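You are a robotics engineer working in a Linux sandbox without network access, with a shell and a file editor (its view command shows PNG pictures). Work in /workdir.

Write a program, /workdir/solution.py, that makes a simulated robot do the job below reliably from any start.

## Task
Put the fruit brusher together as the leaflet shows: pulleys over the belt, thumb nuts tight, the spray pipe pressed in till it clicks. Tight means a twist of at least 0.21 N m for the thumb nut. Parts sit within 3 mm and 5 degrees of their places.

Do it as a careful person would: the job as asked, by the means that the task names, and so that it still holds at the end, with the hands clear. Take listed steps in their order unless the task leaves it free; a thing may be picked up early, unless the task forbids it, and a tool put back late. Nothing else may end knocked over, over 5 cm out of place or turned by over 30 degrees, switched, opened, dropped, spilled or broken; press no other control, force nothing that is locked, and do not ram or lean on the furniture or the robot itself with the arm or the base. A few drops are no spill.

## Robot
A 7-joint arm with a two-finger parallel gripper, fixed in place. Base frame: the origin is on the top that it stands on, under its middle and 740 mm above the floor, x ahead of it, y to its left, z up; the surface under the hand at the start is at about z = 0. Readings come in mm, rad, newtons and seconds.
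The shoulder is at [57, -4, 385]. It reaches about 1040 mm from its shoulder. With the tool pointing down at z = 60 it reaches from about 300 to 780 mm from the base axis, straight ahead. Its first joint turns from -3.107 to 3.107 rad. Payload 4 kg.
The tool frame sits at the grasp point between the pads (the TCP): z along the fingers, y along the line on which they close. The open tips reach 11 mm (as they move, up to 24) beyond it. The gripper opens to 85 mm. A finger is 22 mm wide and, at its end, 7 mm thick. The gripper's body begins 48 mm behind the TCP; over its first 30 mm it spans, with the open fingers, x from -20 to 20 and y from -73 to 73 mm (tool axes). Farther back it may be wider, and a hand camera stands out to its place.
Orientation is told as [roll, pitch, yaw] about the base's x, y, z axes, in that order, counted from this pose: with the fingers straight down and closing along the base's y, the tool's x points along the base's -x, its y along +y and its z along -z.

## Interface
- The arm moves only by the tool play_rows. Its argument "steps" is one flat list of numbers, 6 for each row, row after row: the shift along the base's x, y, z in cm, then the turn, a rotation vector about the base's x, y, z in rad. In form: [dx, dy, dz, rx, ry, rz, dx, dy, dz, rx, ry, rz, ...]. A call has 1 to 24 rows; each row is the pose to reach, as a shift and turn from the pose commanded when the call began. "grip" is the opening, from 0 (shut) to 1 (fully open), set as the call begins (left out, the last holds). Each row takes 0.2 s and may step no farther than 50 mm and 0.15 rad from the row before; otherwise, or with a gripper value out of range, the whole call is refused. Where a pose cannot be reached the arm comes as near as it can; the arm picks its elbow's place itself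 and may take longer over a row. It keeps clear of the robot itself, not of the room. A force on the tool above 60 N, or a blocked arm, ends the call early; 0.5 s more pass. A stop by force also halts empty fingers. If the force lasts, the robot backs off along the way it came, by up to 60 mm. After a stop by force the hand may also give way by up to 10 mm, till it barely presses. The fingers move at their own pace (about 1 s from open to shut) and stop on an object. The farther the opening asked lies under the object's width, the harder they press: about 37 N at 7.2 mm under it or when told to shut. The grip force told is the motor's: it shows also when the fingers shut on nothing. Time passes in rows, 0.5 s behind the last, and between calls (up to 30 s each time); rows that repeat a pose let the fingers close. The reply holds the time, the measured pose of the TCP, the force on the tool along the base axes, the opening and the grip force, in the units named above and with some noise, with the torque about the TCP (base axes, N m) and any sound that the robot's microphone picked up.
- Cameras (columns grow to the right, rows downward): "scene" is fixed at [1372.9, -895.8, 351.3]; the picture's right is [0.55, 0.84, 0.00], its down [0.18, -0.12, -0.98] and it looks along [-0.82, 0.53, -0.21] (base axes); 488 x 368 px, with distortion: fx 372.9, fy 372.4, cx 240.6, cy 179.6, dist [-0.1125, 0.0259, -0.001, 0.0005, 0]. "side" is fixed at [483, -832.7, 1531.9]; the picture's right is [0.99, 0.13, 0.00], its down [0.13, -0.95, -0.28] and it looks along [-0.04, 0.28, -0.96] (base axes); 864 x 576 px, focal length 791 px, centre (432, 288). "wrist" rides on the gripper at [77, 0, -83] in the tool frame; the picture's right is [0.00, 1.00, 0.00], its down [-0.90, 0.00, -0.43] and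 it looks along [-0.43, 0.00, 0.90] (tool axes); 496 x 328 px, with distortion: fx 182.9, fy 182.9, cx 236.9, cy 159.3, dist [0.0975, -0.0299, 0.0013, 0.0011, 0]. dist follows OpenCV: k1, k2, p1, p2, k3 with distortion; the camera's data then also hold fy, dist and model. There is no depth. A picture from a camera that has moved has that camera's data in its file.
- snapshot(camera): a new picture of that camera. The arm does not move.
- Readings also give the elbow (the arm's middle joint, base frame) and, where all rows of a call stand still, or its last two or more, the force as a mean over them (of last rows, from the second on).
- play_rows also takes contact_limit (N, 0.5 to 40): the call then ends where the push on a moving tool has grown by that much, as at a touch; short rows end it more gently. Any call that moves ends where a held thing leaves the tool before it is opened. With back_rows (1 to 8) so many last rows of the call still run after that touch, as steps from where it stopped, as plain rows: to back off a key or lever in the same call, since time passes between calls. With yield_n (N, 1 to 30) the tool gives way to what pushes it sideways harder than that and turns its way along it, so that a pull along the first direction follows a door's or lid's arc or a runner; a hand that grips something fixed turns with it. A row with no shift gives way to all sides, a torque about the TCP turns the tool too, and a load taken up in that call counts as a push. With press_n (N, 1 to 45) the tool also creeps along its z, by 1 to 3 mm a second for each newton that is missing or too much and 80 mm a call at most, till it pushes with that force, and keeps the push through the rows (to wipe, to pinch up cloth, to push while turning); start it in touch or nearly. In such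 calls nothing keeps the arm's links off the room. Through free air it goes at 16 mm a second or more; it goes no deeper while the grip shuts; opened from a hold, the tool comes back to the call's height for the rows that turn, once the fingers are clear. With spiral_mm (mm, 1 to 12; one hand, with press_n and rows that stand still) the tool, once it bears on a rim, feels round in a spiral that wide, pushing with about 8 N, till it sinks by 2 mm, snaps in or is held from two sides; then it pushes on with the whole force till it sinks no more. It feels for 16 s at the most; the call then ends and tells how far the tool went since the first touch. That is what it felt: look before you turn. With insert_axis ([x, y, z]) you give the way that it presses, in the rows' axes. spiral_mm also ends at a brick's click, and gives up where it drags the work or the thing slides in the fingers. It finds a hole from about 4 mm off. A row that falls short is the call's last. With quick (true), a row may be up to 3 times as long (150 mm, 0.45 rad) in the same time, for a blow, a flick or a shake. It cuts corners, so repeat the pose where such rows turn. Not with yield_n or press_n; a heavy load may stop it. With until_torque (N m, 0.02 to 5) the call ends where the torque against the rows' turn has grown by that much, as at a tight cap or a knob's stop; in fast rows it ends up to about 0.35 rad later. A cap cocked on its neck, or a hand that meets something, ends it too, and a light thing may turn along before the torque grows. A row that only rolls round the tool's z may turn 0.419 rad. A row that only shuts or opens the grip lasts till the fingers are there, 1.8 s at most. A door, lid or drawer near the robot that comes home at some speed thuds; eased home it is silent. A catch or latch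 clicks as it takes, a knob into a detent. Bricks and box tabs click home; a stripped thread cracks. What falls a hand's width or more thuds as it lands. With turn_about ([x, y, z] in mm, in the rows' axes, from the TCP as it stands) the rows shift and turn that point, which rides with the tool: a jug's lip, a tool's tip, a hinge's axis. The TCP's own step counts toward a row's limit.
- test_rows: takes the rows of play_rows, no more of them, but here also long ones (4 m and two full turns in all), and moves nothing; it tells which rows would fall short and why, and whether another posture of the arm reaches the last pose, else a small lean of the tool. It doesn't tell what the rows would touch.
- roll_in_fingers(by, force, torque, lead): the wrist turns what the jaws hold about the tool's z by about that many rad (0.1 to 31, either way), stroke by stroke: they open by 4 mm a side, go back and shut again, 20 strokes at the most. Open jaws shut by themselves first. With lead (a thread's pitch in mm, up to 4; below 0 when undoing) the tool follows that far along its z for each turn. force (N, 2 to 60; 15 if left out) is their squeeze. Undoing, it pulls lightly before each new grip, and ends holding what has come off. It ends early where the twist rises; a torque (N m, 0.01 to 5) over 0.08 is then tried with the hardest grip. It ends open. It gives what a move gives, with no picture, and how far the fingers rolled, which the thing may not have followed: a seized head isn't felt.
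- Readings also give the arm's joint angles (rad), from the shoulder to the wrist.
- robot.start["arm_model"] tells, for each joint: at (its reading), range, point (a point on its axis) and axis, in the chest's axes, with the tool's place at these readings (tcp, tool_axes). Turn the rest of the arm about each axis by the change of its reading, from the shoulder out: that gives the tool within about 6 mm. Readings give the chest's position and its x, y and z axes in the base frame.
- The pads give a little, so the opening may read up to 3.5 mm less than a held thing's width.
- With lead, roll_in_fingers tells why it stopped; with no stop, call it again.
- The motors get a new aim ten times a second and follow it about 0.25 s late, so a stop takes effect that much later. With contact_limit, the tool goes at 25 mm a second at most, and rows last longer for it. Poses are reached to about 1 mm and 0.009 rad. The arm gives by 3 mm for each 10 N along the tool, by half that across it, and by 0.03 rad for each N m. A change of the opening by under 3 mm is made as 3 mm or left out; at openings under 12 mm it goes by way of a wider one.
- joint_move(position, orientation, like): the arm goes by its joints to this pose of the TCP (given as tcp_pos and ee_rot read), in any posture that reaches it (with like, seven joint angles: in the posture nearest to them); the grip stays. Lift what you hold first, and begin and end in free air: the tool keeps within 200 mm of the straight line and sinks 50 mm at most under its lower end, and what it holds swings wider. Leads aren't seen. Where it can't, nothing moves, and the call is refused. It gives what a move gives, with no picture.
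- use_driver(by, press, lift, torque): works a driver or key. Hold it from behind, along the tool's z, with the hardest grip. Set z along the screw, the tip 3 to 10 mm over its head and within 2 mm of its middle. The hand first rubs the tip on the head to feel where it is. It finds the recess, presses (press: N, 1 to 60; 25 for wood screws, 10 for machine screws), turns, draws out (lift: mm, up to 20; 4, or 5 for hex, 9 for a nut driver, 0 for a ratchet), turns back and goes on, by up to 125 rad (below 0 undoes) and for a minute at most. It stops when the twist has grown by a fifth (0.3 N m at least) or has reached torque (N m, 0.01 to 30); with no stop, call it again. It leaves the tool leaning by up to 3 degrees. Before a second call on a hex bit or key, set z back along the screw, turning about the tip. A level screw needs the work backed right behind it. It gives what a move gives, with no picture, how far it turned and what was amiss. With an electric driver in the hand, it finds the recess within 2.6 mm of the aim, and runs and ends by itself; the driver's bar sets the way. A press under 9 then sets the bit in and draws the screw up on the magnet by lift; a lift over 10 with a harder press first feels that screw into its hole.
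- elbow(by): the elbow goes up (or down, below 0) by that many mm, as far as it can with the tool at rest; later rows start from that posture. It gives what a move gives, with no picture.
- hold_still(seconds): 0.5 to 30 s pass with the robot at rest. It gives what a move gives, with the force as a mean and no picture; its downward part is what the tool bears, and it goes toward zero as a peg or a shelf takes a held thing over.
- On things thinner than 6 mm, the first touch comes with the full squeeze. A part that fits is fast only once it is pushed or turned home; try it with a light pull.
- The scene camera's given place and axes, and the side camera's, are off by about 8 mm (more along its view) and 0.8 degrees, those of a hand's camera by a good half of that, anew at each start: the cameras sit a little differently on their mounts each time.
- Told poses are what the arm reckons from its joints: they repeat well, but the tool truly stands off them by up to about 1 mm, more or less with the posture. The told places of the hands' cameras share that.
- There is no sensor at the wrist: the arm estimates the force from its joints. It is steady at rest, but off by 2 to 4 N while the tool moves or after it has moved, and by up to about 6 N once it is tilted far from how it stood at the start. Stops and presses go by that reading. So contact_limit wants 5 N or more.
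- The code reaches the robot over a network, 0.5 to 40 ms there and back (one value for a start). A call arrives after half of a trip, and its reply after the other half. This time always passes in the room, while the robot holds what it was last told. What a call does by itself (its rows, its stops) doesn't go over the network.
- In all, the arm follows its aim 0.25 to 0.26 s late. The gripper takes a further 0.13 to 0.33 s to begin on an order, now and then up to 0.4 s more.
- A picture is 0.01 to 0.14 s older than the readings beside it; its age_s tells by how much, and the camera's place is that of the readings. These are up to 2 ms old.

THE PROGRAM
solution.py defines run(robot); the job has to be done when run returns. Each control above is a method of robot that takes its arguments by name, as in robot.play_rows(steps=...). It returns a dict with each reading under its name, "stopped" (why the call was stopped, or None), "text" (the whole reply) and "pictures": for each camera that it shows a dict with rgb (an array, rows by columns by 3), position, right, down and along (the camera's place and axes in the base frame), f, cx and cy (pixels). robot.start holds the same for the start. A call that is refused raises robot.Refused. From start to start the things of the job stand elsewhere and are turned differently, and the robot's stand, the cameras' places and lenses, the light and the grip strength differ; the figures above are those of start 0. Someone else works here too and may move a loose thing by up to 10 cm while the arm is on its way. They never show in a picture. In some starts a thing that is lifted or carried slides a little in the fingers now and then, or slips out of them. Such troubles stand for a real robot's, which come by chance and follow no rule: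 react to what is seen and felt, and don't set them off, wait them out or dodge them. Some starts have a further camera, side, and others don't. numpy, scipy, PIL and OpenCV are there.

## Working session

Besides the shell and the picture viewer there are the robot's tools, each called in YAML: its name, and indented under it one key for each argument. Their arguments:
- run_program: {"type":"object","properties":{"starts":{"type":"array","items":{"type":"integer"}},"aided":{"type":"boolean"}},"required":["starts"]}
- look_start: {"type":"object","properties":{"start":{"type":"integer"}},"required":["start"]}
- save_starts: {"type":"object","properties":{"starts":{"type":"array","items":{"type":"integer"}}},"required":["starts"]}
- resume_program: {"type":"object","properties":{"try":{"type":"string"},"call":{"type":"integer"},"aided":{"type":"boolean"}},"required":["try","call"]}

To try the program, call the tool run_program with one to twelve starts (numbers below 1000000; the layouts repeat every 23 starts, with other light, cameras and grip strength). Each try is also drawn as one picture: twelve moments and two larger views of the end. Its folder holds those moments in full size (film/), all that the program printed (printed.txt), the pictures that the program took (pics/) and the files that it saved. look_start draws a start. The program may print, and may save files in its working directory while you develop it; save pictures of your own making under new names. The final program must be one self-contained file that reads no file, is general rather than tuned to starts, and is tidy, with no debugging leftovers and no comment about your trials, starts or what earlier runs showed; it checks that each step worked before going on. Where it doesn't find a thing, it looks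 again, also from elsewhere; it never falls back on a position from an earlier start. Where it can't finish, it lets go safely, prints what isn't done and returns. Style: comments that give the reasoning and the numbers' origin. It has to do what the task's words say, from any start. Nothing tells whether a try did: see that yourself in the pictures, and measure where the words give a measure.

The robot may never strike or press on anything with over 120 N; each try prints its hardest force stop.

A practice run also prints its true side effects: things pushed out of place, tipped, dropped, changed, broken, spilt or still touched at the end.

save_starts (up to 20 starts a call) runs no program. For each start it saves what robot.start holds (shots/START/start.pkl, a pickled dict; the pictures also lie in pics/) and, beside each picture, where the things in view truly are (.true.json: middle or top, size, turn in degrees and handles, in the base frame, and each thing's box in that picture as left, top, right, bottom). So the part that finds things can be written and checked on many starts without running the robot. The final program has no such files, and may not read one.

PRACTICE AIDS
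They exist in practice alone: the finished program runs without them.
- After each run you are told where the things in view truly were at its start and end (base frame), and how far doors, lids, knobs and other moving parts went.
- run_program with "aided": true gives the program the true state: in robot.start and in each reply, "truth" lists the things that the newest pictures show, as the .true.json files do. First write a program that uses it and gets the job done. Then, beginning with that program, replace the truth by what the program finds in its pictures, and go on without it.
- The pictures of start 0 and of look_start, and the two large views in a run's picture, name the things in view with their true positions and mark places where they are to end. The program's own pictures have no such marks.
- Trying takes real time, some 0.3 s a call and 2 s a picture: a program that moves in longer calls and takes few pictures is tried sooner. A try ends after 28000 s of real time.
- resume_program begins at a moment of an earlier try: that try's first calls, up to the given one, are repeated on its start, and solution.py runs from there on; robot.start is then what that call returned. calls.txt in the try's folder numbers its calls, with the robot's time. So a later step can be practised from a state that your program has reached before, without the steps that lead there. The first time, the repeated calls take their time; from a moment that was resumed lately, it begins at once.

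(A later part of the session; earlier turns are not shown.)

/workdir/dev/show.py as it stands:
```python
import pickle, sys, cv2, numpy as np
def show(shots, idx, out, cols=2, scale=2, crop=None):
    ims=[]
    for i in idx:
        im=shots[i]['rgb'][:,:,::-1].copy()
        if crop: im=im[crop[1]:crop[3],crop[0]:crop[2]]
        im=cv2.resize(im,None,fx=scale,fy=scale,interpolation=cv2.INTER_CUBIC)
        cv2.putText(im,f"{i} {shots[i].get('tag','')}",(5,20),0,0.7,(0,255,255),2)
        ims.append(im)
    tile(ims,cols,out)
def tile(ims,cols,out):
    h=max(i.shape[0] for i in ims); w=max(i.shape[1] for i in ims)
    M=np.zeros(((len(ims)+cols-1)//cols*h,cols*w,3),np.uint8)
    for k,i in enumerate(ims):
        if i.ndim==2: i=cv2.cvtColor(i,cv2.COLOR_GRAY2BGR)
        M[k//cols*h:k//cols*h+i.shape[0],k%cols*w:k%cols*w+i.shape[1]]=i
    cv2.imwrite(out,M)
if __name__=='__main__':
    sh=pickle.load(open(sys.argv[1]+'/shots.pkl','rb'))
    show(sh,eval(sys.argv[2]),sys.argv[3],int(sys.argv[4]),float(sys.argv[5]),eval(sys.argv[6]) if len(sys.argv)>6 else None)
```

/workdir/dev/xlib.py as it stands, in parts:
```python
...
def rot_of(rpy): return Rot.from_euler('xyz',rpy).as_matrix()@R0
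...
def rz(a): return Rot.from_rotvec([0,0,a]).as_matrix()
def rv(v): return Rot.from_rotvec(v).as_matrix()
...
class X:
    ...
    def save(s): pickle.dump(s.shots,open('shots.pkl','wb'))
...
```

```bash
cd /workdir; python3 - <<'E'
import pickle, numpy as np
import sys; sys.path.insert(0,'dev')
from xlib import *
np.set_printoptions(precision=2,suppress=True,linewidth=200)
sh=pickle.load(open('runs/006_start0/shots.pkl','rb'))
st=pickle.load(open('shots/0/start.pkl','rb'))
m=st['arm_model']
def fk(q):
    R=np.eye(3); t=np.zeros(3)
    for i in range(7):
        Ri=rv(np.array(m['axis'][i])/np.linalg.norm(m['axis'][i])*(q[i]-m['at'][i])); p=np.array(m['point'][i])
        t=t+R@(p-Ri@p); R=R@Ri
    return R@np.array(m['tcp'])+t+[0,0,384.8], R@np.array(m['tool_axes']).T
for i,s in enumerate(sh):
    R=rot_of(s['rot']); p=np.array(s['tcp'])
    C=np.c_[s['right'],s['down'],s['along']]
    if i==0: C0=R.T@C; print(C0)
    p2,R2=fk(s['q'])
    print(i,p2-p,Rot.from_matrix(R.T@R2).as_rotvec()*1000,'camrot',Rot.from_matrix(R.T@C@C0.T).as_rotvec()*1000,Rot.from_matrix(R2.T@C@C0.T).as_rotvec()*1000,R.T@(s['position']-p),R2.T@(s['position']-p2))
import json
for s in range(23):
    d=pickle.load(open(f'shots/{s}/start.pkl','rb'))
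    allt=[]
    for c in d['pictures']:
        t=json.load(open(f'shots/{s}/pics/000_{c}.true.json'))['things']
        if len(t)>len(allt): allt=t
    f=lambda n:[int(np.hypot(t['centre'][0]-60,t['centre'][1])) for t in allt if n in t['name']]
    w=d['pictures']['wrist'];R=rot_of(d['ee_rot'])
    print(s,'blk',sorted(f('block')),'rol',sorted(f('roller')),'bar',f('bar'),'nut',f('nut'),d['arm_model']['point'][0],w['cx'],w['cy'],w['dist'],R.T@(w['position']-d['tcp_pos']),R.T@w['along'])
E
```

```text
[[ 0.   -0.9  -0.43]
 [ 1.    0.    0.  ]
 [-0.   -0.43  0.9 ]]
0 [ 0.43  0.53 -0.2 ] [-1.42 -0.13 -2.13] camrot [-0.  0. -0.] [1.42 0.13 2.13] [ 76.07  -0.26 -82.27] [ 76.53  -0.51 -82.27]
1 [-0.05  0.03  0.28] [-0.7   0.26  0.29] camrot [ 1.89 -2.79  2.62] [ 2.59 -3.05  2.33] [ 76.66  -0.09 -82.17] [ 76.6   -0.1  -81.88]
2 [-0.56 -0.25 -0.27] [-1.34 -0.23  1.23] camrot [4.83 1.01 3.78] [6.17 1.24 2.55] [ 76.59   0.26 -82.02] [ 77.19   0.02 -82.04]
3 [-0.05  0.16  0.11] [ 0.27  0.44 -0.54] camrot [1.18 2.17 0.74] [0.91 1.73 1.28] [ 76.18  -0.26 -82.21] [ 76.04  -0.32 -82.14]
4 [-0.06 -0.15  0.3 ] [ 1.2   0.73 -1.1 ] camrot [ 4.19 -1.97  1.74] [ 2.98 -2.7   2.85] [ 77.1   -0.13 -82.15] [ 76.96  -0.21 -81.82]
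5 [-0.69 -0.01 -0.11] [-1.3  -0.33  0.9 ] camrot [ 2.84 -2.58  2.2 ] [ 4.13 -2.25  1.3 ] [ 77.05  -0.24 -81.85] [ 77.03  -0.9  -82.  ]
6 [ 0.61 -0.01  0.2 ] [-0.39 -0.27  0.61] camrot [ 1.61 -2.89  1.89] [ 2.01 -2.62  1.28] [ 77.    -0.54 -82.17] [ 76.93   0.05 -81.99]
7 [-0.1  -0.1   0.12] [ 1.09 -1.47 -1.48] camrot [ 3.1 -3.9  1.8] [ 2.01 -2.42  3.28] [ 76.82  -0.3  -81.91] [ 76.56  -0.38 -81.96]
8 [ 0.09  0.32 -0.08] [ 0.03 -1.94  1.61] camrot [ 2.18 -3.45  1.86] [ 2.15 -1.51  0.25] [ 76.74  -0.34 -81.73] [ 76.9   -0.37 -81.82]
9 [-0.38 -0.4   0.31] [-1.39 -0.44 -0.38] camrot [ 1.87 -3.3   1.83] [ 3.25 -2.86  2.21] [ 76.86  -0.39 -82.  ] [ 76.33  -0.63 -81.92]
10 [-0.28 -0.32  0.38] [-0.05 -0.12 -0.07] camrot [ 2.53 -3.09  2.08] [ 2.59 -2.98  2.15] [ 76.55  -0.13 -81.82] [ 76.09  -0.4  -81.62]
11 [-0.2   0.12  0.41] [ 0.14 -1.2   0.19] camrot [ 2.66 -3.4   1.92] [ 2.52 -2.19  1.73] [ 76.78  -0.33 -81.82] [ 76.61  -0.56 -81.49]
12 [-0.78  0.07 -0.6 ] [-2.28  0.08 -0.29] camrot [ 2.45 -2.39  2.14] [ 4.74 -2.47  2.43] [ 76.84  -0.27 -81.98] [ 77.16  -0.84 -82.49]
13 [ 0.02 -0.05 -0.01] [-0.04  0.36  0.79] camrot [ 2.82 -2.03  3.12] [ 2.85 -2.38  2.33] [ 77.38  -0.18 -82.09] [ 77.36  -0.22 -82.06]
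14 [-0.22 -0.77 -0.47] [-0.27  0.41  0.41] camrot [ 3.3  -3.58  3.05] [ 3.57 -3.99  2.64] [ 77.38  -0.11 -81.7 ] [ 76.57  -0.34 -82.01]
15 [ 0.59 -1.11  0.68] [1.01 3.59 0.43] camrot [ 2.05 -2.16  3.  ] [ 1.03 -5.75  2.57] [ 77.51  -0.01 -81.91] [ 76.81   0.47 -80.78]
16 [-0.11 -1.   -0.05] [ 0.58 -1.18 -0.78] camrot [-0.82 -0.4   1.66] [-1.4   0.78  2.44] [ 76.63  -0.46 -81.96] [ 76.43   0.56 -82.11]
17 [ 0.48 -0.36  0.71] [ 2.45 -2.32 -0.33] camrot [ 1.38 -0.71  1.52] [-1.07  1.61  1.85] [ 76.45  -0.29 -82.09] [ 76.63  -0.11 -81.49]
18 [-0.09 -0.36 -0.2 ] [ 1.44  0.28 -0.36] camrot [0.93 0.37 1.16] [-0.51  0.08  1.53] [ 76.51   0.01 -81.99] [ 76.48   0.28 -82.18]
19 [0.57 0.24 0.42] [-0.17 -1.11 -0.07] camrot [-0.33  0.87  1.09] [-0.16  1.98  1.16] [ 76.68  -0.46 -82.22] [ 77.09  -0.68 -81.81]
20 [ 0.07  0.3  -0.55] [-1.87 -0.12 -0.65] camrot [-1.05  0.19  1.55] [0.82 0.31 2.2 ] [ 76.59  -0.56 -82.33] [ 76.73  -0.65 -82.88]
21 [-0.37 -0.31  0.22] [-1.25  0.25  0.48] camrot [-0.81  0.05  2.13] [ 0.45 -0.2   1.65] [ 76.41  -0.49 -82.  ] [ 76.04  -0.11 -81.82]
22 [-0.09 -0.52 -0.73] [-0.2   0.41  0.25] camrot [0.1  0.1  1.38] [ 0.3  -0.31  1.13] [ 76.12  -0.2  -82.24] [ 76.39   0.32 -82.91]
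23 [-0.02  0.24 -0.16] [-0.5   0.57  1.19] camrot [0.15 0.98 2.22] [0.65 0.41 1.04] [ 76.76  -0.2  -82.19] [ 76.78  -0.49 -82.31]
24 [0.79 0.13 0.18] [-0.32  0.22  0.25] camrot [ 0.14 -0.36  2.69] [ 0.46 -0.57  2.44] [ 76.95  -0.56 -82.4 ] [ 77.62  -0.09 -82.24]
25 [-0.55  0.4  -0.34] [-1.49 -0.68 -1.01] camrot [ 2.96 -2.55  1.94] [ 4.45 -1.87  2.95] [ 77.22  -0.21 -82.15] [ 77.55  -0.56 -82.57]
26 [-0.28  0.15 -0.28] [-0.19  1.24 -2.54] camrot [ 3.21 -2.3   2.07] [ 3.39 -3.53  4.61] [ 76.42  -0.26 -82.25] [ 76.78  -0.33 -82.35]
27 [-0.63 -0.35 -0.14] [-0.42  0.35  0.27] camrot [ 3.44 -2.3   2.51] [ 3.86 -2.65  2.24] [ 76.65  -0.36 -81.81] [ 76.42  -0.97 -82.06]
28 [ 0.56  0.73 -0.37] [-0.22 -2.21 -0.83] camrot [ 2.36 -2.71  2.75] [ 2.59 -0.5   3.58] [ 77.39  -0.28 -82.  ] [ 77.91   0.36 -82.58]
29 [ 0.2  -0.36  0.5 ] [1.01 1.95 1.09] camrot [ 2.54 -1.6   2.57] [ 1.53 -3.54  1.48] [ 76.81  -0.06 -81.88] [ 76.43  -0.03 -81.43]
30 [ 0.07  0.06 -0.37] [-0.86 -0.29 -0.82] camrot [ 3.54 -2.7   2.33] [ 4.4  -2.41  3.15] [ 77.15   0.13 -82.13] [ 77.14   0.33 -82.53]
31 [-0.31  0.44 -0.33] [ 0.28 -0.08 -0.04] camrot [1.67 0.28 3.06] [1.4  0.36 3.1 ] [ 77.1   -0.16 -82.17] [ 76.74  -0.62 -82.46]
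32 [ 0.43  0.   -0.15] [-0.67  1.14 -0.58] camrot [-0.35  1.5   0.41] [0.31 0.36 0.99] [ 76.3   -0.48 -82.35] [ 76.86  -0.38 -82.22]
33 [-0.24 -0.48  0.07] [ 1.71 -0.    0.59] camrot [1.51 0.61 0.78] [-0.2   0.61  0.2 ] [ 76.34  -0.07 -82.03] [ 76.09   0.23 -82.07]
34 [ 0.09 -0.45  0.17] [0.44 1.3  0.76] camrot [ 2.88 -1.27  2.84] [ 2.44 -2.57  2.09] [ 77.07  -0.33 -82.28] [ 76.7   -0.33 -82.18]
35 [-0.1  -0.15  0.03] [-0.83  0.48  2.78] camrot [ 1.75 -2.57  2.87] [ 2.58 -3.05  0.1 ] [ 76.96  -0.28 -82.15] [ 76.84  -0.52 -82.1 ]
36 [-0.5  -0.89  0.42] [-0.39  1.7  -0.1 ] camrot [ 2.92 -2.92  1.84] [ 3.3  -4.63  1.95] [ 77.27  -0.28 -82.12] [ 76.54  -0.73 -81.51]
37 [ 0.31  0.17 -0.32] [ 0.98 -0.72 -2.06] camrot [0.7  0.83 2.97] [-0.28  1.54  5.03] [ 76.87  -0.04 -82.13] [ 76.94  -0.24 -82.55]
38 [ 0.2  -0.1   0.38] [ 0.47 -0.92  0.21] camrot [0.79 1.22 3.92] [0.32 2.14 3.7 ] [ 76.98  -0.02 -82.08] [ 77.27  -0.06 -81.91]
39 [ 0.25  0.05 -0.13] [ 0.19  0.48 -1.33] camrot [ 1.31 -0.28  3.84] [ 1.12 -0.76  5.17] [ 77.19  -0.38 -82.15] [ 77.42  -0.27 -82.32]
40 [ 0.2   0.1  -0.07] [ 1.39  1.06 -1.24] camrot [1.45 2.54 2.5 ] [0.06 1.48 3.74] [ 76.45   0.04 -82.19] [ 76.68  -0.15 -82.18]
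0 blk [508, 576, 618, 669, 715, 784, 824, 901] rol [286, 299, 330, 375] bar [659, 861] nut [490, 595] [60.0, 0.0, -128.3] 236.9 159.3 [ 0.1  -0.03  0.    0.    0.  ] [ 76.7  -0.4 -82. ] [-0.43  0.    0.9 ]
1 blk [607, 611, 669, 683, 718, 730, 738, 771] rol [293, 304, 304, 332] bar [607, 813] nut [699, 501] [60.0, 0.0, -128.3] 236.9 159.3 [ 0.1  -0.03  0.    0.    0.  ] [ 77.14  -0.4  -82.55] [-0.43  0.    0.9 ]
2 blk [366, 547, 561, 606, 609, 628, 774, 901] rol [307, 316, 318, 342] bar [583, 725] nut [168, 480] [60.0, 0.0, -128.3] 236.9 159.3 [ 0.1  -0.03  0.    0.    0.  ] [ 76.7   0.2 -82.3] [-0.43  0.    0.9 ]
3 blk [515, 547, 593, 605, 623, 627, 704, 713] rol [225, 241, 279, 331] bar [621, 705] nut [314, 494] [60.0, 0.0, -128.3] 236.9 159.3 [ 0.1  -0.03  0.    0.    0.  ] [ 77.4   0.1 -82. ] [-0.43 -0.    0.9 ]
4 blk [481, 633, 640, 660, 661, 713, 754, 804] rol [245, 249, 264, 278] bar [486, 692] nut [492, 411] [60.0, 0.0, -128.3] 236.9 159.3 [ 0.1  -0.03  0.    0.    0.  ] [ 77.1    0.25 -82.2 ] [-0.43  0.    0.9 ]
5 blk [402, 575, 595, 616, 632, 639, 755, 772] rol [216, 223, 238, 254] bar [548, 713] nut [435, 444] [60.0, 0.0, -128.3] 236.9 159.3 [ 0.1  -0.03  0.    0.    0.  ] [ 76.9  -0.4 -82.1] [-0.43  0.    0.9 ]
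6 blk [416, 573, 577, 579, 650, 691, 717, 889] rol [209, 221, 224, 258] bar [471, 843] nut [579, 378] [60.0, 0.0, -128.3] 236.9 159.3 [ 0.1  -0.03  0.    0.    0.  ] [ 76.9   -0.23 -82.4 ] [-0.43 -0.    0.9 ]
7 blk [458, 583, 642, 699, 709, 715, 766, 808] rol [278, 297, 332, 380] bar [577, 808] nut [441, 512] [60.0, 0.0, -128.3] 236.9 159.3 [ 0.1  -0.03  0.    0.    0.  ] [ 76.64  -0.15 -82.25] [-0.43  0.    0.9 ]
8 blk [451, 567, 603, 617, 632, 649, 775, 913] rol [258, 262, 286, 328] bar [535, 688] nut [435, 644] [60.0, 0.0, -128.3] 236.9 159.3 [ 0.1  -0.03  0.    0.    0.  ] [ 76.24   0.   -82.15] [-0.43 -0.    0.9 ]
9 blk [220, 260, 328, 334, 339, 375, 446, 558] rol [620, 698, 775, 853] bar [679, 505] nut [382, 696] [60.0, 0.0, -128.3] 236.9 159.3 [ 0.1  -0.03  0.    0.    0.  ] [ 76.3    0.45 -81.8 ] [-0.43  0.    0.9 ]
10 blk [421, 560, 648, 665, 666, 728, 811, 892] rol [240, 252, 286, 335] bar [624, 740] nut [487, 447] [60.0, 0.0, -128.3] 236.9 159.3 [ 0.1  -0.03  0.    0.    0.  ] [ 76.72  -0.1  -82.18] [-0.43  0.    0.9 ]
11 blk [430, 530, 559, 660, 676, 717, 766, 785] rol [246, 254, 263, 299] bar [552, 780] nut [636, 405] [60.0, 0.0, -128.3] 236.9 159.3 [ 0.1  -0.03  0.    0.    0.  ] [ 77.26   0.26 -82.05] [-0.43  0.    0.9 ]
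12 blk [150, 256, 318, 349, 434, 438, 447, 595] rol [656, 724, 796, 868] bar [667, 509] nut [776, 717] [60.0, 0.0, -128.3] 236.9 159.3 [ 0.1  -0.03  0.    0.    0.  ] [ 76.8   -0.35 -82.4 ] [-0.43  0.    0.9 ]
13 blk [452, 564, 634, 707, 710, 717, 749, 855] rol [273, 292, 328, 378] bar [597, 798] nut [485, 537] [60.0, 0.0, -128.3] 236.9 159.3 [ 0.1  -0.03  0.    0.    0.  ] [ 76.7   0.2 -82.6] [-0.43  0.    0.9 ]
14 blk [579, 604, 641, 642, 645, 734, 738, 953] rol [259, 268, 299, 344] bar [668, 877] nut [514, 492] [60.0, 0.0, -128.3] 236.9 159.3 [ 0.1  -0.03  0.    0.    0.  ] [ 77.34   0.   -82.05] [-0.43  0.    0.9 ]
15 blk [646, 678, 717, 729, 732, 785, 955, 973] rol [285, 292, 300, 318] bar [603, 806] nut [528, 516] [60.0, 0.0, -128.3] 236.9 159.3 [ 0.1  -0.03  0.    0.    0.  ] [ 77.    0.  -82.2] [-0.43 -0.    0.9 ]
16 blk [452, 548, 557, 563, 634, 639, 648, 796] rol [198, 199, 225, 229] bar [433, 662] nut [367, 422] [60.0, 0.0, -128.3] 236.9 159.3 [ 0.1  -0.03  0.    0.    0.  ] [ 76.46  -0.25 -82.05] [-0.43 -0.    0.9 ]
17 blk [359, 522, 578, 605, 641, 643, 662, 736] rol [216, 228, 232, 270] bar [586, 780] nut [409, 573] [60.0, 0.0, -128.3] 236.9 159.3 [ 0.1  -0.03  0.    0.    0.  ] [ 76.5   0.3 -82.4] [-0.43  0.    0.9 ]
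18 blk [406, 507, 557, 621, 717, 750, 770, 962] rol [258, 269, 270, 301] bar [570, 675] nut [585, 459] [60.0, 0.0, -128.3] 236.9 159.3 [ 0.1  -0.03  0.    0.    0.  ] [ 76.3   0.4 -81.9] [-0.43  0.    0.9 ]
19 blk [509, 612, 649, 667, 686, 701, 717, 837] rol [220, 227, 241, 258] bar [522, 695] nut [386, 509] [60.0, 0.0, -128.3] 236.9 159.3 [ 0.1  -0.03  0.    0.    0.  ] [ 77.2   -0.42 -82.  ] [-0.43  0.    0.9 ]
20 blk [580, 594, 628, 634, 639, 686, 719, 895] rol [197, 201, 233, 283] bar [561, 774] nut [469, 403] [60.0, 0.0, -128.3] 236.9 159.3 [ 0.1  -0.03  0.    0.    0.  ] [ 76.7  -0.5 -82. ] [-0.43  0.    0.9 ]
21 blk [540, 589, 657, 658, 669, 832, 898, 903] rol [255, 265, 269, 303] bar [623, 822] nut [631, 573] [60.0, 0.0, -128.3] 236.9 159.3 [ 0.1  -0.03  0.    0.    0.  ] [ 77.    0.4 -82. ] [-0.43 -0.    0.9 ]
22 blk [313, 399, 449, 503, 532, 590, 599, 621] rol [215, 220, 238, 281] bar [502, 830] nut [581, 459] [60.0, 0.0, -128.3] 236.9 159.3 [ 0.1  -0.03  0.    0.    0.  ] [ 76.64  -0.4  -81.05] [-0.43 -0.    0.9 ]
```

```bash
cd /workdir; cat > dev/cam.py <<'E'
import numpy as np, cv2, pickle
from xlib import *
class Cam:
    def __init__(s,pic,he=np.zeros(6)):
        s.pic=pic; s.rgb=pic['rgb']; s.f=pic['f']; s.fy=pic.get('fy',s.f); s.cx=pic['cx']; s.cy=pic['cy']; s.d=np.array(pic.get('dist',np.zeros(5)),float)
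        C=np.c_[pic['right'],pic['down'],pic['along']]; u,_,v=np.linalg.svd(C); s.C0=u@v; s.p0=np.array(pic['position'],float)
        s.set(he)
    def set(s,he):
        s.p=s.p0+s.C0@he[:3]; s.C=s.C0@rv(he[3:6]); return s
    def proj(s,P):
        c=(np.asarray(P,float)-s.p)@s.C
        x=c[...,0]/c[...,2]; y=c[...,1]/c[...,2]; r=x*x+y*y; k1,k2,p1,p2,k3=s.d
        g=1+r*(k1+r*(k2+r*k3))
        return np.stack([(x*g+2*p1*x*y+p2*(r+2*x*x))*s.f+s.cx,(y*g+p1*(r+2*y*y)+2*p2*x*y)*s.fy+s.cy],-1)
    def ray(s,uv):
        uv=np.asarray(uv,float).reshape(-1,1,2)
        n=cv2.undistortPointsIter(uv,np.array([[s.f,0,s.cx],[0,s.fy,s.cy],[0,0,1]]),s.d,None,None,(3,30,1e-8))[:,0]
        return np.c_[n,np.ones(len(n))]@s.C.T
    def hit(s,uv,z):
        r=s.ray(uv); return s.p+r*((z-s.p[2])/r[:,2:3])
    def plane(s,o,ex,ey,xr,yr,res):
        xs=np.arange(xr[0],xr[1]+1e-6,res); ys=np.arange(yr[0],yr[1]+1e-6,res)
        P=np.asarray(o,float)+xs[None,:,None]*np.asarray(ex,float)+ys[:,None,None]*np.asarray(ey,float)
        uv=s.proj(P).astype(np.float32)
        return cv2.remap(s.rgb,uv[...,0],uv[...,1],cv2.INTER_CUBIC)
def grid(im,xr,yr,res,step=10):
    im=im[:,:,::-1].copy()
    for x in range(int(np.ceil(xr[0]/step))*step,int(xr[1])+1,step):
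        u=int(round((x-xr[0])/res)); cv2.line(im,(u,0),(u,8),(0,255,255),1); cv2.putText(im,str(x),(u-10,20),0,0.35,(0,255,255),1)
        for y in range(int(np.ceil(yr[0]/step))*step,int(yr[1])+1,step):
            im[min(int(round((y-yr[0])/res)),im.shape[0]-1),min(u,im.shape[1]-1)]=(255,0,255)
    for y in range(int(np.ceil(yr[0]/step))*step,int(yr[1])+1,step):
        v=int(round((y-yr[0])/res)); cv2.line(im,(0,v),(8,v),(0,255,255),1); cv2.putText(im,str(y),(10,v+4),0,0.35,(0,255,255),1)
    return im
E
cat > dev/ba1.py <<'E'
from cam import *
from scipy.optimize import least_squares
np.set_printoptions(precision=2,suppress=True,linewidth=200)
sh=pickle.load(open('../runs/006_start0/shots.pkl','rb'))
cams=[Cam(s) for s in sh]
P=np.r_[cams[0].hit(np.array([(398,161),(541,161),(398,453),(541,453)])/2,8),cams[0].hit(np.array([(229,249),(235,322),(240,393)])/2,16)]
sg=[1,1,1,1,-1,-1,-1]
he=np.zeros(6)
for it,win in enumerate((9,6,4,4)):
    obs=[]
    for i,c in enumerate(cams[:32]):
        c.set(he); g=c.rgb[:,:,0].astype(np.float32)
        for j,p in enumerate(P):
            if ((p-c.p)@c.C)[2]<50: continue
            u,v=c.proj(p)
            if not(14<u<480 and 14<v<(190 if not 185<u<290 else 280)): continue
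            sc=3.5*183/((p-c.p)@c.C)[2]
            d=sg[j]*(cv2.GaussianBlur(g,(0,0),sc*0.6)-cv2.GaussianBlur(g,(0,0),sc*1.5))
            u0,v0=int(round(u)),int(round(v)); w=d[v0-win:v0+win+1,u0-win:u0+win+1]
            a,b=np.unravel_index(w.argmax(),w.shape)
            if w.max()<12 or min(a,b)==0 or max(a,b)==2*win: continue
            du=(w[a,b-1]-w[a,b+1])/(w[a,b-1]+w[a,b+1]-2*w[a,b])/2; dv=(w[a-1,b]-w[a+1,b])/(w[a-1,b]+w[a+1,b]-2*w[a,b])/2
            obs.append((i,j,u0-win+b+du,v0-win+a+dv))
    def res(x):
        for c in cams: c.set(x[:6])
        Q=x[6:].reshape(-1,3)
        return np.concatenate([cams[i].proj(Q[j])-[u,v] for i,j,u,v in obs])
    r=least_squares(res,np.r_[he,P.ravel()],loss='cauchy',f_scale=[2,1,.5,.5][it],x_scale=np.r_[1,1,1,.005,.005,.005,np.ones(P.size)])
    he=r.x[:6]; P=r.x[6:].reshape(-1,3)
    print(len(obs),np.median(abs(r.fun)),he[:3],he[3:]*1000)
print(P)
np.save('he006.npy',he)
e=r.fun.reshape(-1,2)
for i in range(32):
    k=[n for n,o in enumerate(obs) if o[0]==i]
    if k: print(i,np.median(e[k],0),len(k),end=' | ')
E
cd dev; python3 ba1.py
```

```text
98 0.2026027528760892 [-0.86 -0.13  1.34] [ 4.09  1.94 -1.88]
102 0.19768676256189366 [-0.88 -0.24  1.2 ] [ 3.79  2.17 -2.19]
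101 0.1977020791217825 [-0.92 -0.25  1.13] [ 3.66  2.45 -2.2 ]
99 0.17811880849663453 [-0.9  -0.3   1.05] [ 3.41  2.43 -2.26]
[[ 324.4  -395.5     5.1 ]
 [ 324.72 -275.38    5.72]
 [ 570.27 -395.3     3.74]
 [ 570.17 -275.43    4.4 ]
 [ 401.79 -528.37   14.08]
 [ 459.58 -523.42   14.18]
 [ 517.23 -518.38   14.36]]
0 [-0.04 -0.39] 6 | 1 [0.07 0.11] 5 | 2 [0.29 0.12] 6 | 3 [0.23 0.15] 4 | 4 [ 0.09 -0.4 ] 2 | 5 [-0.1  0.6] 2 | 6 [-0.15  0.52] 2 | 7 [ 0.04 -0.42] 3 | 8 [-0.36 -0.51] 4 | 9 [-0.01 -0.06] 4 | 10 [-0.07 -0.02] 5 | 11 [-0.24  0.29] 5 | 12 [0.02 0.01] 5 | 13 [ 0.01 -0.83] 1 | 15 [-0.29 -0.28] 1 | 16 [-1.17 -0.26] 2 | 17 [0.03 0.08] 1 | 18 [-0.85 -0.23] 2 | 19 [0.05 0.01] 3 | 20 [ 0.01 -0.16] 3 | 21 [0.05 0.1 ] 4 | 22 [-0.22  0.07] 5 | 23 [ 0.03 -0.05] 3 | 24 [0.15 0.24] 2 | 25 [-0.14 -0.69] 4 | 26 [-0.05  0.2 ] 4 | 27 [0.29 0.02] 3 | 28 [ 0.23 -0.2 ] 4 | 30 [-0.41 -0.06] 1 | 31 [0.09 0.18] 3 | 
```

```bash
cd /workdir/dev; cat > m1.py <<'E'
from cam import *
from show import tile
sh=pickle.load(open('../runs/006_start0/shots.pkl','rb')); he=np.load('he006.npy')
cams=[Cam(s,he) for s in sh]
O=np.array([459.8,-335.4,-1.5])
ims=[]
for i,y in ((14,-86),(13,-86),(15,-86),(25,74)):
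    xr=(-160,130); yr=(-120,5)
    ims.append(grid(cams[i].plane(O+[0,y,0],[1,0,0],[0,0,-1],xr,yr,0.3),xr,yr,0.3))
for i,z in ((11,70),(8,70),(10,70),(9,70)):
    xr=(-160,130); yr=(-110,-50) if i>=10 else (60,120)
    ims.append(grid(cams[i].plane(O+[0,0,z],[1,0,0],[0,1,0],xr,yr,0.3),xr,yr,0.3))
tile(ims[:4],2,'../v/a.png'); tile(ims[4:],2,'../v/b.png')
a=cv2.imread('../v/a.png'); b=cv2.imread('../v/b.png'); cv2.imwrite('../v/a.png',np.vstack([a,b]))
E
python3 m1.py
```

```text
(no output)
```

View /workdir/v/a.png

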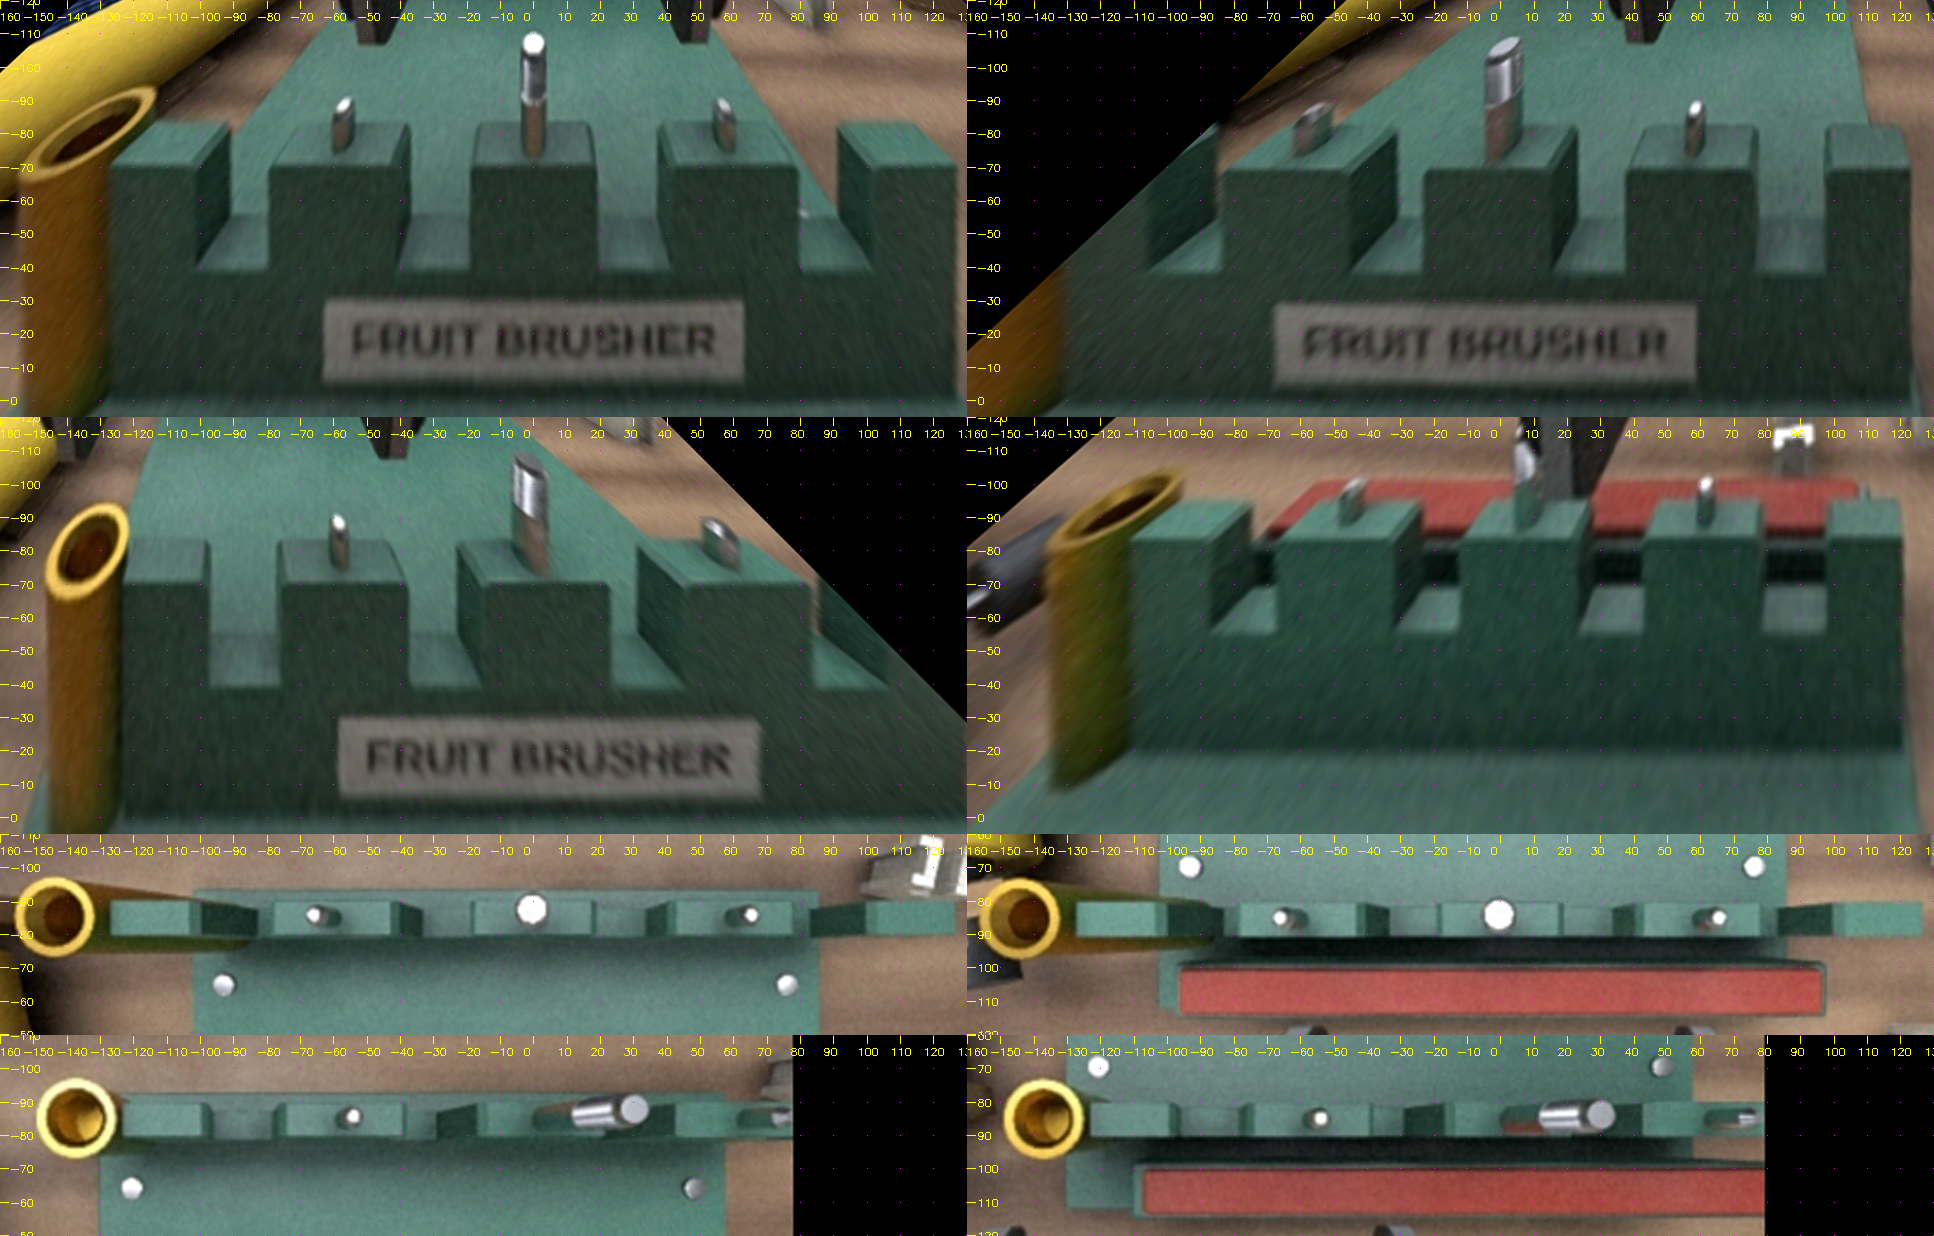

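```bash
cd /workdir/dev; cat > fitdim.py <<'E'
from cam import *
from show import tile
from scipy.optimize import least_squares
np.set_printoptions(precision=2,suppress=True,linewidth=200)
def seg(a,b,n):
    a=np.array(a,float);b=np.array(b,float); t=(np.arange(n)+1)/(n+1)
    return np.c_[a+t[:,None]*(b-a),np.tile((b-a)/np.linalg.norm(b-a),(n,1))]
def ring(c,r,n,e1=(1,0,0),e2=(0,1,0)):
    a=np.arange(n)*2*np.pi/n; e1=np.array(e1,float); e2=np.array(e2,float)
    return np.c_[np.array(c,float)+r*(np.cos(a)[:,None]*e1+np.sin(a)[:,None]*e2),-np.sin(a)[:,None]*e1+np.cos(a)[:,None]*e2]
def sil(a,b,r,eye,n):
    a=np.array(a,float);b=np.array(b,float); d=(b-a)/np.linalg.norm(b-a); v=eye-a; v=v-d*(v@d); D=np.linalg.norm(v); v/=D; w=np.cross(d,v)
    c=r/D; s=np.sqrt(1-c*c)
    return np.r_[seg(a+r*(c*v+s*w),b+r*(c*v+s*w),n),seg(a+r*(c*v-s*w),b+r*(c*v-s*w),n)]
def hidden(P,eye,boxes,eps=0.4):
    d=eye-P; d[abs(d)<1e-9]=1e-9; h=np.zeros(len(P),bool)
    for lo,hi in boxes:
        t1=(np.array(lo)+eps-P)/d; t2=(np.array(hi)-eps-P)/d
        tn=np.minimum(t1,t2).max(1); tf=np.maximum(t1,t2).min(1)
        h|=(tf>np.maximum(tn,0))&(tn<1)
    return h
def measure(img,uv,n,reach):
    t=np.arange(-reach-1,reach+1.01,0.5); tg=n[:,::-1]*[1,-1]; pr=0
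    for o in (-1,0,1):
        q=(uv[:,None]+t[None,:,None]*n[:,None]+o*tg[:,None]).astype(np.float32)
        pr=pr+cv2.remap(img,q[...,0],q[...,1],cv2.INTER_CUBIC)/3
    g=np.linalg.norm(pr[:,2:]-pr[:,:-2],axis=2); t=t[1:-1]
    pk=(g[:,1:-1]>=g[:,:-2])&(g[:,1:-1]>=g[:,2:])
    sc=g[:,1:-1]*pk*np.exp(-(t[1:-1]/reach)**2)
    k=sc.argmax(1)+1; i=np.arange(len(k)); a,b,c=g[i,k-1],g[i,k],g[i,k+1]
    return t[k]+0.25*(a-c)/np.minimum(a+c-2*b,-1e-6), b*(sc.max(1)>0)
def fit(cams,model,par,free,reaches=(4,3,2,1.5,1.5),thr=10,mask=None,hefree=False,percam=0):
    # model(par,eye_local)->edges,boxes in local frame ; par has x,y,z,yaw
    def pose(p): return rz(p['yaw']/1000)@rv([p.get('rx',0)/1000,p.get('ry',0)/1000,0]),np.array([p['x'],p['y'],p['z']])
    HE=['h0','h1','h2','h3','h4','h5']
    def sethe(p):
        if 'h0' in p:
            for c in cams: c.set(np.array([p[k] for k in HE])*[1,1,1,.001,.001,.001])
    dc=np.zeros((len(cams),3))
    for reach in reaches:
        sethe(par); R,t=pose(par); obs=[]
        for ci,c in enumerate(cams):
            eye=(c.p-t-dc[ci])@R; E,B=model(par,eye); P=E[:,:3]@R.T+t+dc[ci]; T=E[:,3:]@R.T
            uv=c.proj(P); d=c.proj(P+T*.5)-uv; ln=np.linalg.norm(d,axis=1); n=d[:,::-1]*[1,-1]/ln[:,None]
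            cc=(P-c.p)@c.C
            ok=(cc[:,2]>30)&(np.hypot(cc[:,0],cc[:,1])<1.7*cc[:,2])&(uv[:,0]>6)&(uv[:,0]<490)&(uv[:,1]>6)&(uv[:,1]<295)&~((uv[:,1]>190)&(abs(uv[:,0]-238)>60))&~hidden(E[:,:3],eye,B)&(ln>0.3*.5*183/cc[:,2])
            k=np.where(ok)[0]
            if len(k)==0: obs.append((k,uv[k],n[k])); continue
            off,g=measure(c.rgb.astype(np.float32),uv[k],n[k],reach); k2=g>thr
            obs.append((k[k2],uv[k][k2]+off[k2,None]*n[k][k2],n[k][k2]))
        def res(x):
            p=dict(par); p.update(zip(free,x)); sethe(p); R,t=pose(p); out=[]
            d=x[len(free):].reshape(-1,3) if percam else dc
            for ci,(c,(k,m,n)) in enumerate(zip(cams,obs)):
                if len(k)==0: continue
                E,_=model(p,(c.p-t-d[ci])@R); out.append(((c.proj(E[k,:3]@R.T+t+d[ci])-m)*n).sum(1))
            out.append((x[:len(free)]-x0[:len(free)])*0.01)
            if percam: out.append(d.ravel()*percam)
            return np.concatenate(out)
        x0=np.array([par[k] for k in free],float)
        if percam: x0=np.r_[x0,dc.ravel()]
        x=x0.copy()
        for it in range(3):
            r=res(x); J=np.array([(res(x+e*.02)-r)/.02 for e in np.eye(len(x))]).T
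            dx=np.zeros(len(x))
            for _ in range(6):
                w=1/(1+((r+J@dx)/(reach/5))**2)
                if percam: w[-dc.size:]=1
                dx=-np.linalg.solve(J.T@(J*w[:,None]),J.T@(w*r))
            x=x+dx
            break
        par.update(zip(free,x))
        if percam: dc=x[len(free):].reshape(-1,3)
        print(len(r),'med',np.median(abs(res(x))).round(3))
    print({k:round(float(v),2) for k,v in par.items()})
    if percam: print(dc.T)
    sethe(par); R,t=pose(par); ims=[]
    for ci,c in enumerate(cams):
        eye=(c.p-t-dc[ci])@R; E,B=model(par,eye); P=E[~hidden(E[:,:3],eye,B),:3]@R.T+t+dc[ci]; P=P[((P-c.p)@c.C)[:,2]>30]
        ims.append((c.rgb,c.proj(P)))
    return par,ims
def draw(im,uv,s=2,crop=None):
    if crop is not None:
        m=uv.mean(0).round().astype(int); x0=np.clip(m[0]-crop,0,496-2*crop); y0=np.clip(m[1]-crop,0,328-2*crop); im=im[y0:y0+2*crop,x0:x0+2*crop]; uv=uv-[x0,y0]
    im=cv2.resize(im[:,:,::-1],None,fx=s,fy=s,interpolation=cv2.INTER_CUBIC)
    for u,v in (uv+.5)*s-.5:
        if abs(u)<5000 and abs(v)<5000: cv2.circle(im,(int(round(u)),int(round(v))),1,(255,0,255),-1)
    return im
E
cat > m2.py <<'E'
from fitdim import *
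sh=pickle.load(open('../runs/006_start0/shots.pkl','rb')); he=np.load('he006.npy')
cams=[Cam(s,he) for s in sh[:27]]
def frame(p,eye):
    E=[];B=[]; L,Y,T,H,W,N,c,Z=[p[k] for k in 'L Y T H W N c Z'.split()]; P=p['P']
    xs=[-L]+[P*k+s*W/2 for k in (-1.5,-.5,.5,1.5) for s in (-1,1)]+[L]
    for sy in (-1,1):
        y0,y1=sy*Y-T/2,sy*Y+T/2
        B.append(((-L,y0,0),(L,y1,N)))
        for i in range(5):
            a,b=xs[2*i],xs[2*i+1]; B.append(((a,y0,0),(b,y1,H-1)))
            ca=c if i else 0; cb=c if i<4 else 0
            for y in (y0,y1):
                E+=[seg((a+2,y,H),(b-2,y,H),6),seg((a,y,N),(a,y,H-3),4),seg((b,y,N),(b,y,H-3),4)]
                if i<4: E.append(seg((b,y,N),(xs[2*i+2],y,N),4))
            E+=[seg((a+ca,y0,H),(a+ca,y1,H),2),seg((b-cb,y0,H),(b-cb,y1,H),2)]
            if i<4: E+=[seg((b,y0,N),(b,y1,N),2),seg((xs[2*i+2],y0,N),(xs[2*i+2],y1,N),2)]
        for y in (y0,y1): E+=[seg((-L,y,Z),(L,y,Z),20),seg((L,y,Z),(L,y,N),5)]
        E+=[ring((p['sx'],sy*p['sy'],p['sz']),p['sro'],16),ring((p['sx'],sy*p['sy'],p['sz']),p['sri'],12),sil((p['sx'],sy*p['sy'],10),(p['sx'],sy*p['sy'],p['sz']),p['sro'],eye,6)]
        E+=[ring((0,sy*Y,p['tz']),p['tr2'],8),sil((0,sy*Y,H+17),(0,sy*Y,p['tz']-2),p['tr'],eye,4)]
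        for sx in (-1,1): E+=[ring((sx*p['px'],sy*Y,p['pz']),p['pr2'],4),sil((sx*p['px'],sy*Y,H),(sx*p['px'],sy*Y,p['pz']-2),p['pr'],eye,2)]
        for x in (p['w0'],p['w1']): E.append(ring((x,sy*p['wy'],p['wz']),p['wr'],6))
    E+=[seg((p['x0'],p['y0'],Z),(p['x0'],p['y1'],Z),20),seg((p['x1'],p['y0'],Z),(p['x1'],p['y1'],Z),20),seg((p['x0'],p['y0'],Z),(p['x1'],p['y0'],Z),20),seg((p['x0'],p['y1'],Z),(p['x1'],p['y1'],Z),20)]
    bx,b0,b1,bz=p['bx'],p['b0'],p['b1'],p['bz']
    E+=[seg((-bx,b0,bz),(bx,b0,bz),20),seg((-bx,b1,bz),(bx,b1,bz),20),seg((bx,b0,bz),(bx,b1,bz),3),seg((-bx,b0,bz),(-bx,b1,bz),3)]
    B.append(((-bx,b0,0),(bx,b1,bz)))
    return np.concatenate(E),B
par=dict(x=459.8,y=-335.4,z=-1.5,yaw=0,rx=0,ry=0,L=123,Y=85,T=10,H=75,W=20,N=45,c=1,Z=5,P=58,sx=-137,sy=85,sz=77,sro=11,sri=8,tz=104,tr=4,tr2=3,px=58,pz=87,pr=2.5,pr2=1.5,w0=-135,w1=110.5,wy=60,wz=6.5,wr=4,x0=-149,x1=123,y0=-97,y1=125,bx=115,b0=104,b1=120,bz=45)
par.update({f'h{i}':he[i]*(1 if i<3 else 1000) for i in range(6)})
import sys,os
if os.path.exists('fp.pkl'): par=pickle.load(open('fp.pkl','rb'))
free=[k for k in par if k not in ('z',)]
par,ims=fit(cams,frame,par,free,reaches=(3,2,1.5,1.5) if os.path.exists('fp.pkl') else (5,4,3,2,1.5),percam=float(sys.argv[1]))
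pickle.dump(par,open('fp.pkl','wb'))
tile([draw(*ims[i])[:520] for i in (0,5,8,13,17,15)],2,'../v/a.png')
E
rm -f fp.pkl; time python3 m2.py 0;  time python3 m2.py 1
```

```text
9128 med 0.316
9096 med 0.281
9048 med 0.247
8979 med 0.227
8874 med 0.216
{'x': 459.97, 'y': -334.66, 'z': -1.5, 'yaw': -0.26, 'rx': 2.45, 'ry': 1.29, 'L': 121.92, 'Y': 85.06, 'T': 9.9, 'H': 75.4, 'W': 20.97, 'N': 45.29, 'c': 1.86, 'Z': 6.5, 'P': 58.02, 'sx': -133.94, 'sy': 85.01, 'sz': 79.67, 'sro': 10.99, 'sri': 8.31, 'tz': 105.47, 'tr': 3.89, 'tr2': 3.02, 'px': 58.05, 'pz': 86.58, 'pr': 2.96, 'pr2': 1.48, 'w0': -135.14, 'w1': 110.07, 'wy': 60.06, 'wz': 7.36, 'wr': 4.22, 'x0': -149.09, 'x1': 124.34, 'y0': -102.16, 'y1': 121.03, 'bx': 110.04, 'b0': 101.95, 'b1': 116.89, 'bz': 50.61, 'h0': -1.24, 'h1': -0.24, 'h2': 1.08, 'h3': 3.73, 'h4': 3.24, 'h5': -2.01}
9126 med 0.177
9079 med 0.156
8987 med 0.15
8987 med 0.15
{'x': 460.03, 'y': -334.71, 'z': -1.5, 'yaw': -0.53, 'rx': 3.1, 'ry': 0.23, 'L': 121.93, 'Y': 85.09, 'T': 9.93, 'H': 75.19, 'W': 21.0, 'N': 45.15, 'c': 1.86, 'Z': 6.44, 'P': 58.05, 'sx': -134.05, 'sy': 85.02, 'sz': 79.45, 'sro': 11.02, 'sri': 8.33, 'tz': 105.37, 'tr': 3.98, 'tr2': 3.03, 'px': 58.06, 'pz': 86.32, 'pr': 2.94, 'pr2': 1.47, 'w0': -135.22, 'w1': 109.96, 'wy': 60.03, 'wz': 7.41, 'wr': 4.21, 'x0': -149.21, 'x1': 124.24, 'y0': -102.14, 'y1': 121.22, 'bx': 109.87, 'b0': 101.96, 'b1': 116.96, 'bz': 50.52, 'h0': -1.34, 'h1': -0.6, 'h2': 1.1, 'h3': 2.29, 'h4': 3.6, 'h5': -1.71}
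[[ 0.51  0.02 -0.04 -0.49  0.02 -0.09  0.02  0.12 -0.28  0.    0.08 -0.13 -0.06 -0.13  0.02  0.17 -0.02  0.06  0.18  0.01  0.24 -0.15 -0.13  0.1  -0.05  0.01  0.02]
 [ 0.23  0.06  0.4   0.05  0.17 -0.19 -0.16  0.26 -0.02 -0.35 -0.09 -0.29 -0.06 -0.21 -0.03 -0.06 -0.05 -0.08  0.27 -0.1   0.    0.06  0.17 -0.01 -0.05 -0.09  0.18]
 [ 0.01  0.19  0.03 -0.3  -0.12 -0.13  0.2  -0.24 -0.04 -0.49  0.1   0.13  0.19  0.14  0.56  0.42 -0.33 -0.31 -0.52  0.37  0.36 -0.   -0.23 -0.29 -0.04  0.21  0.16]]/workdir/dev/fitdim.py:13: RuntimeWarning: invalid value encountered in sqrt
  c=r/D; s=np.sqrt(1-c*c)

real	0m21.970s
user	0m22.396s
sys	0m0.191s

real	0m46.179s
user	0m46.795s
sys	0m0.091s
```

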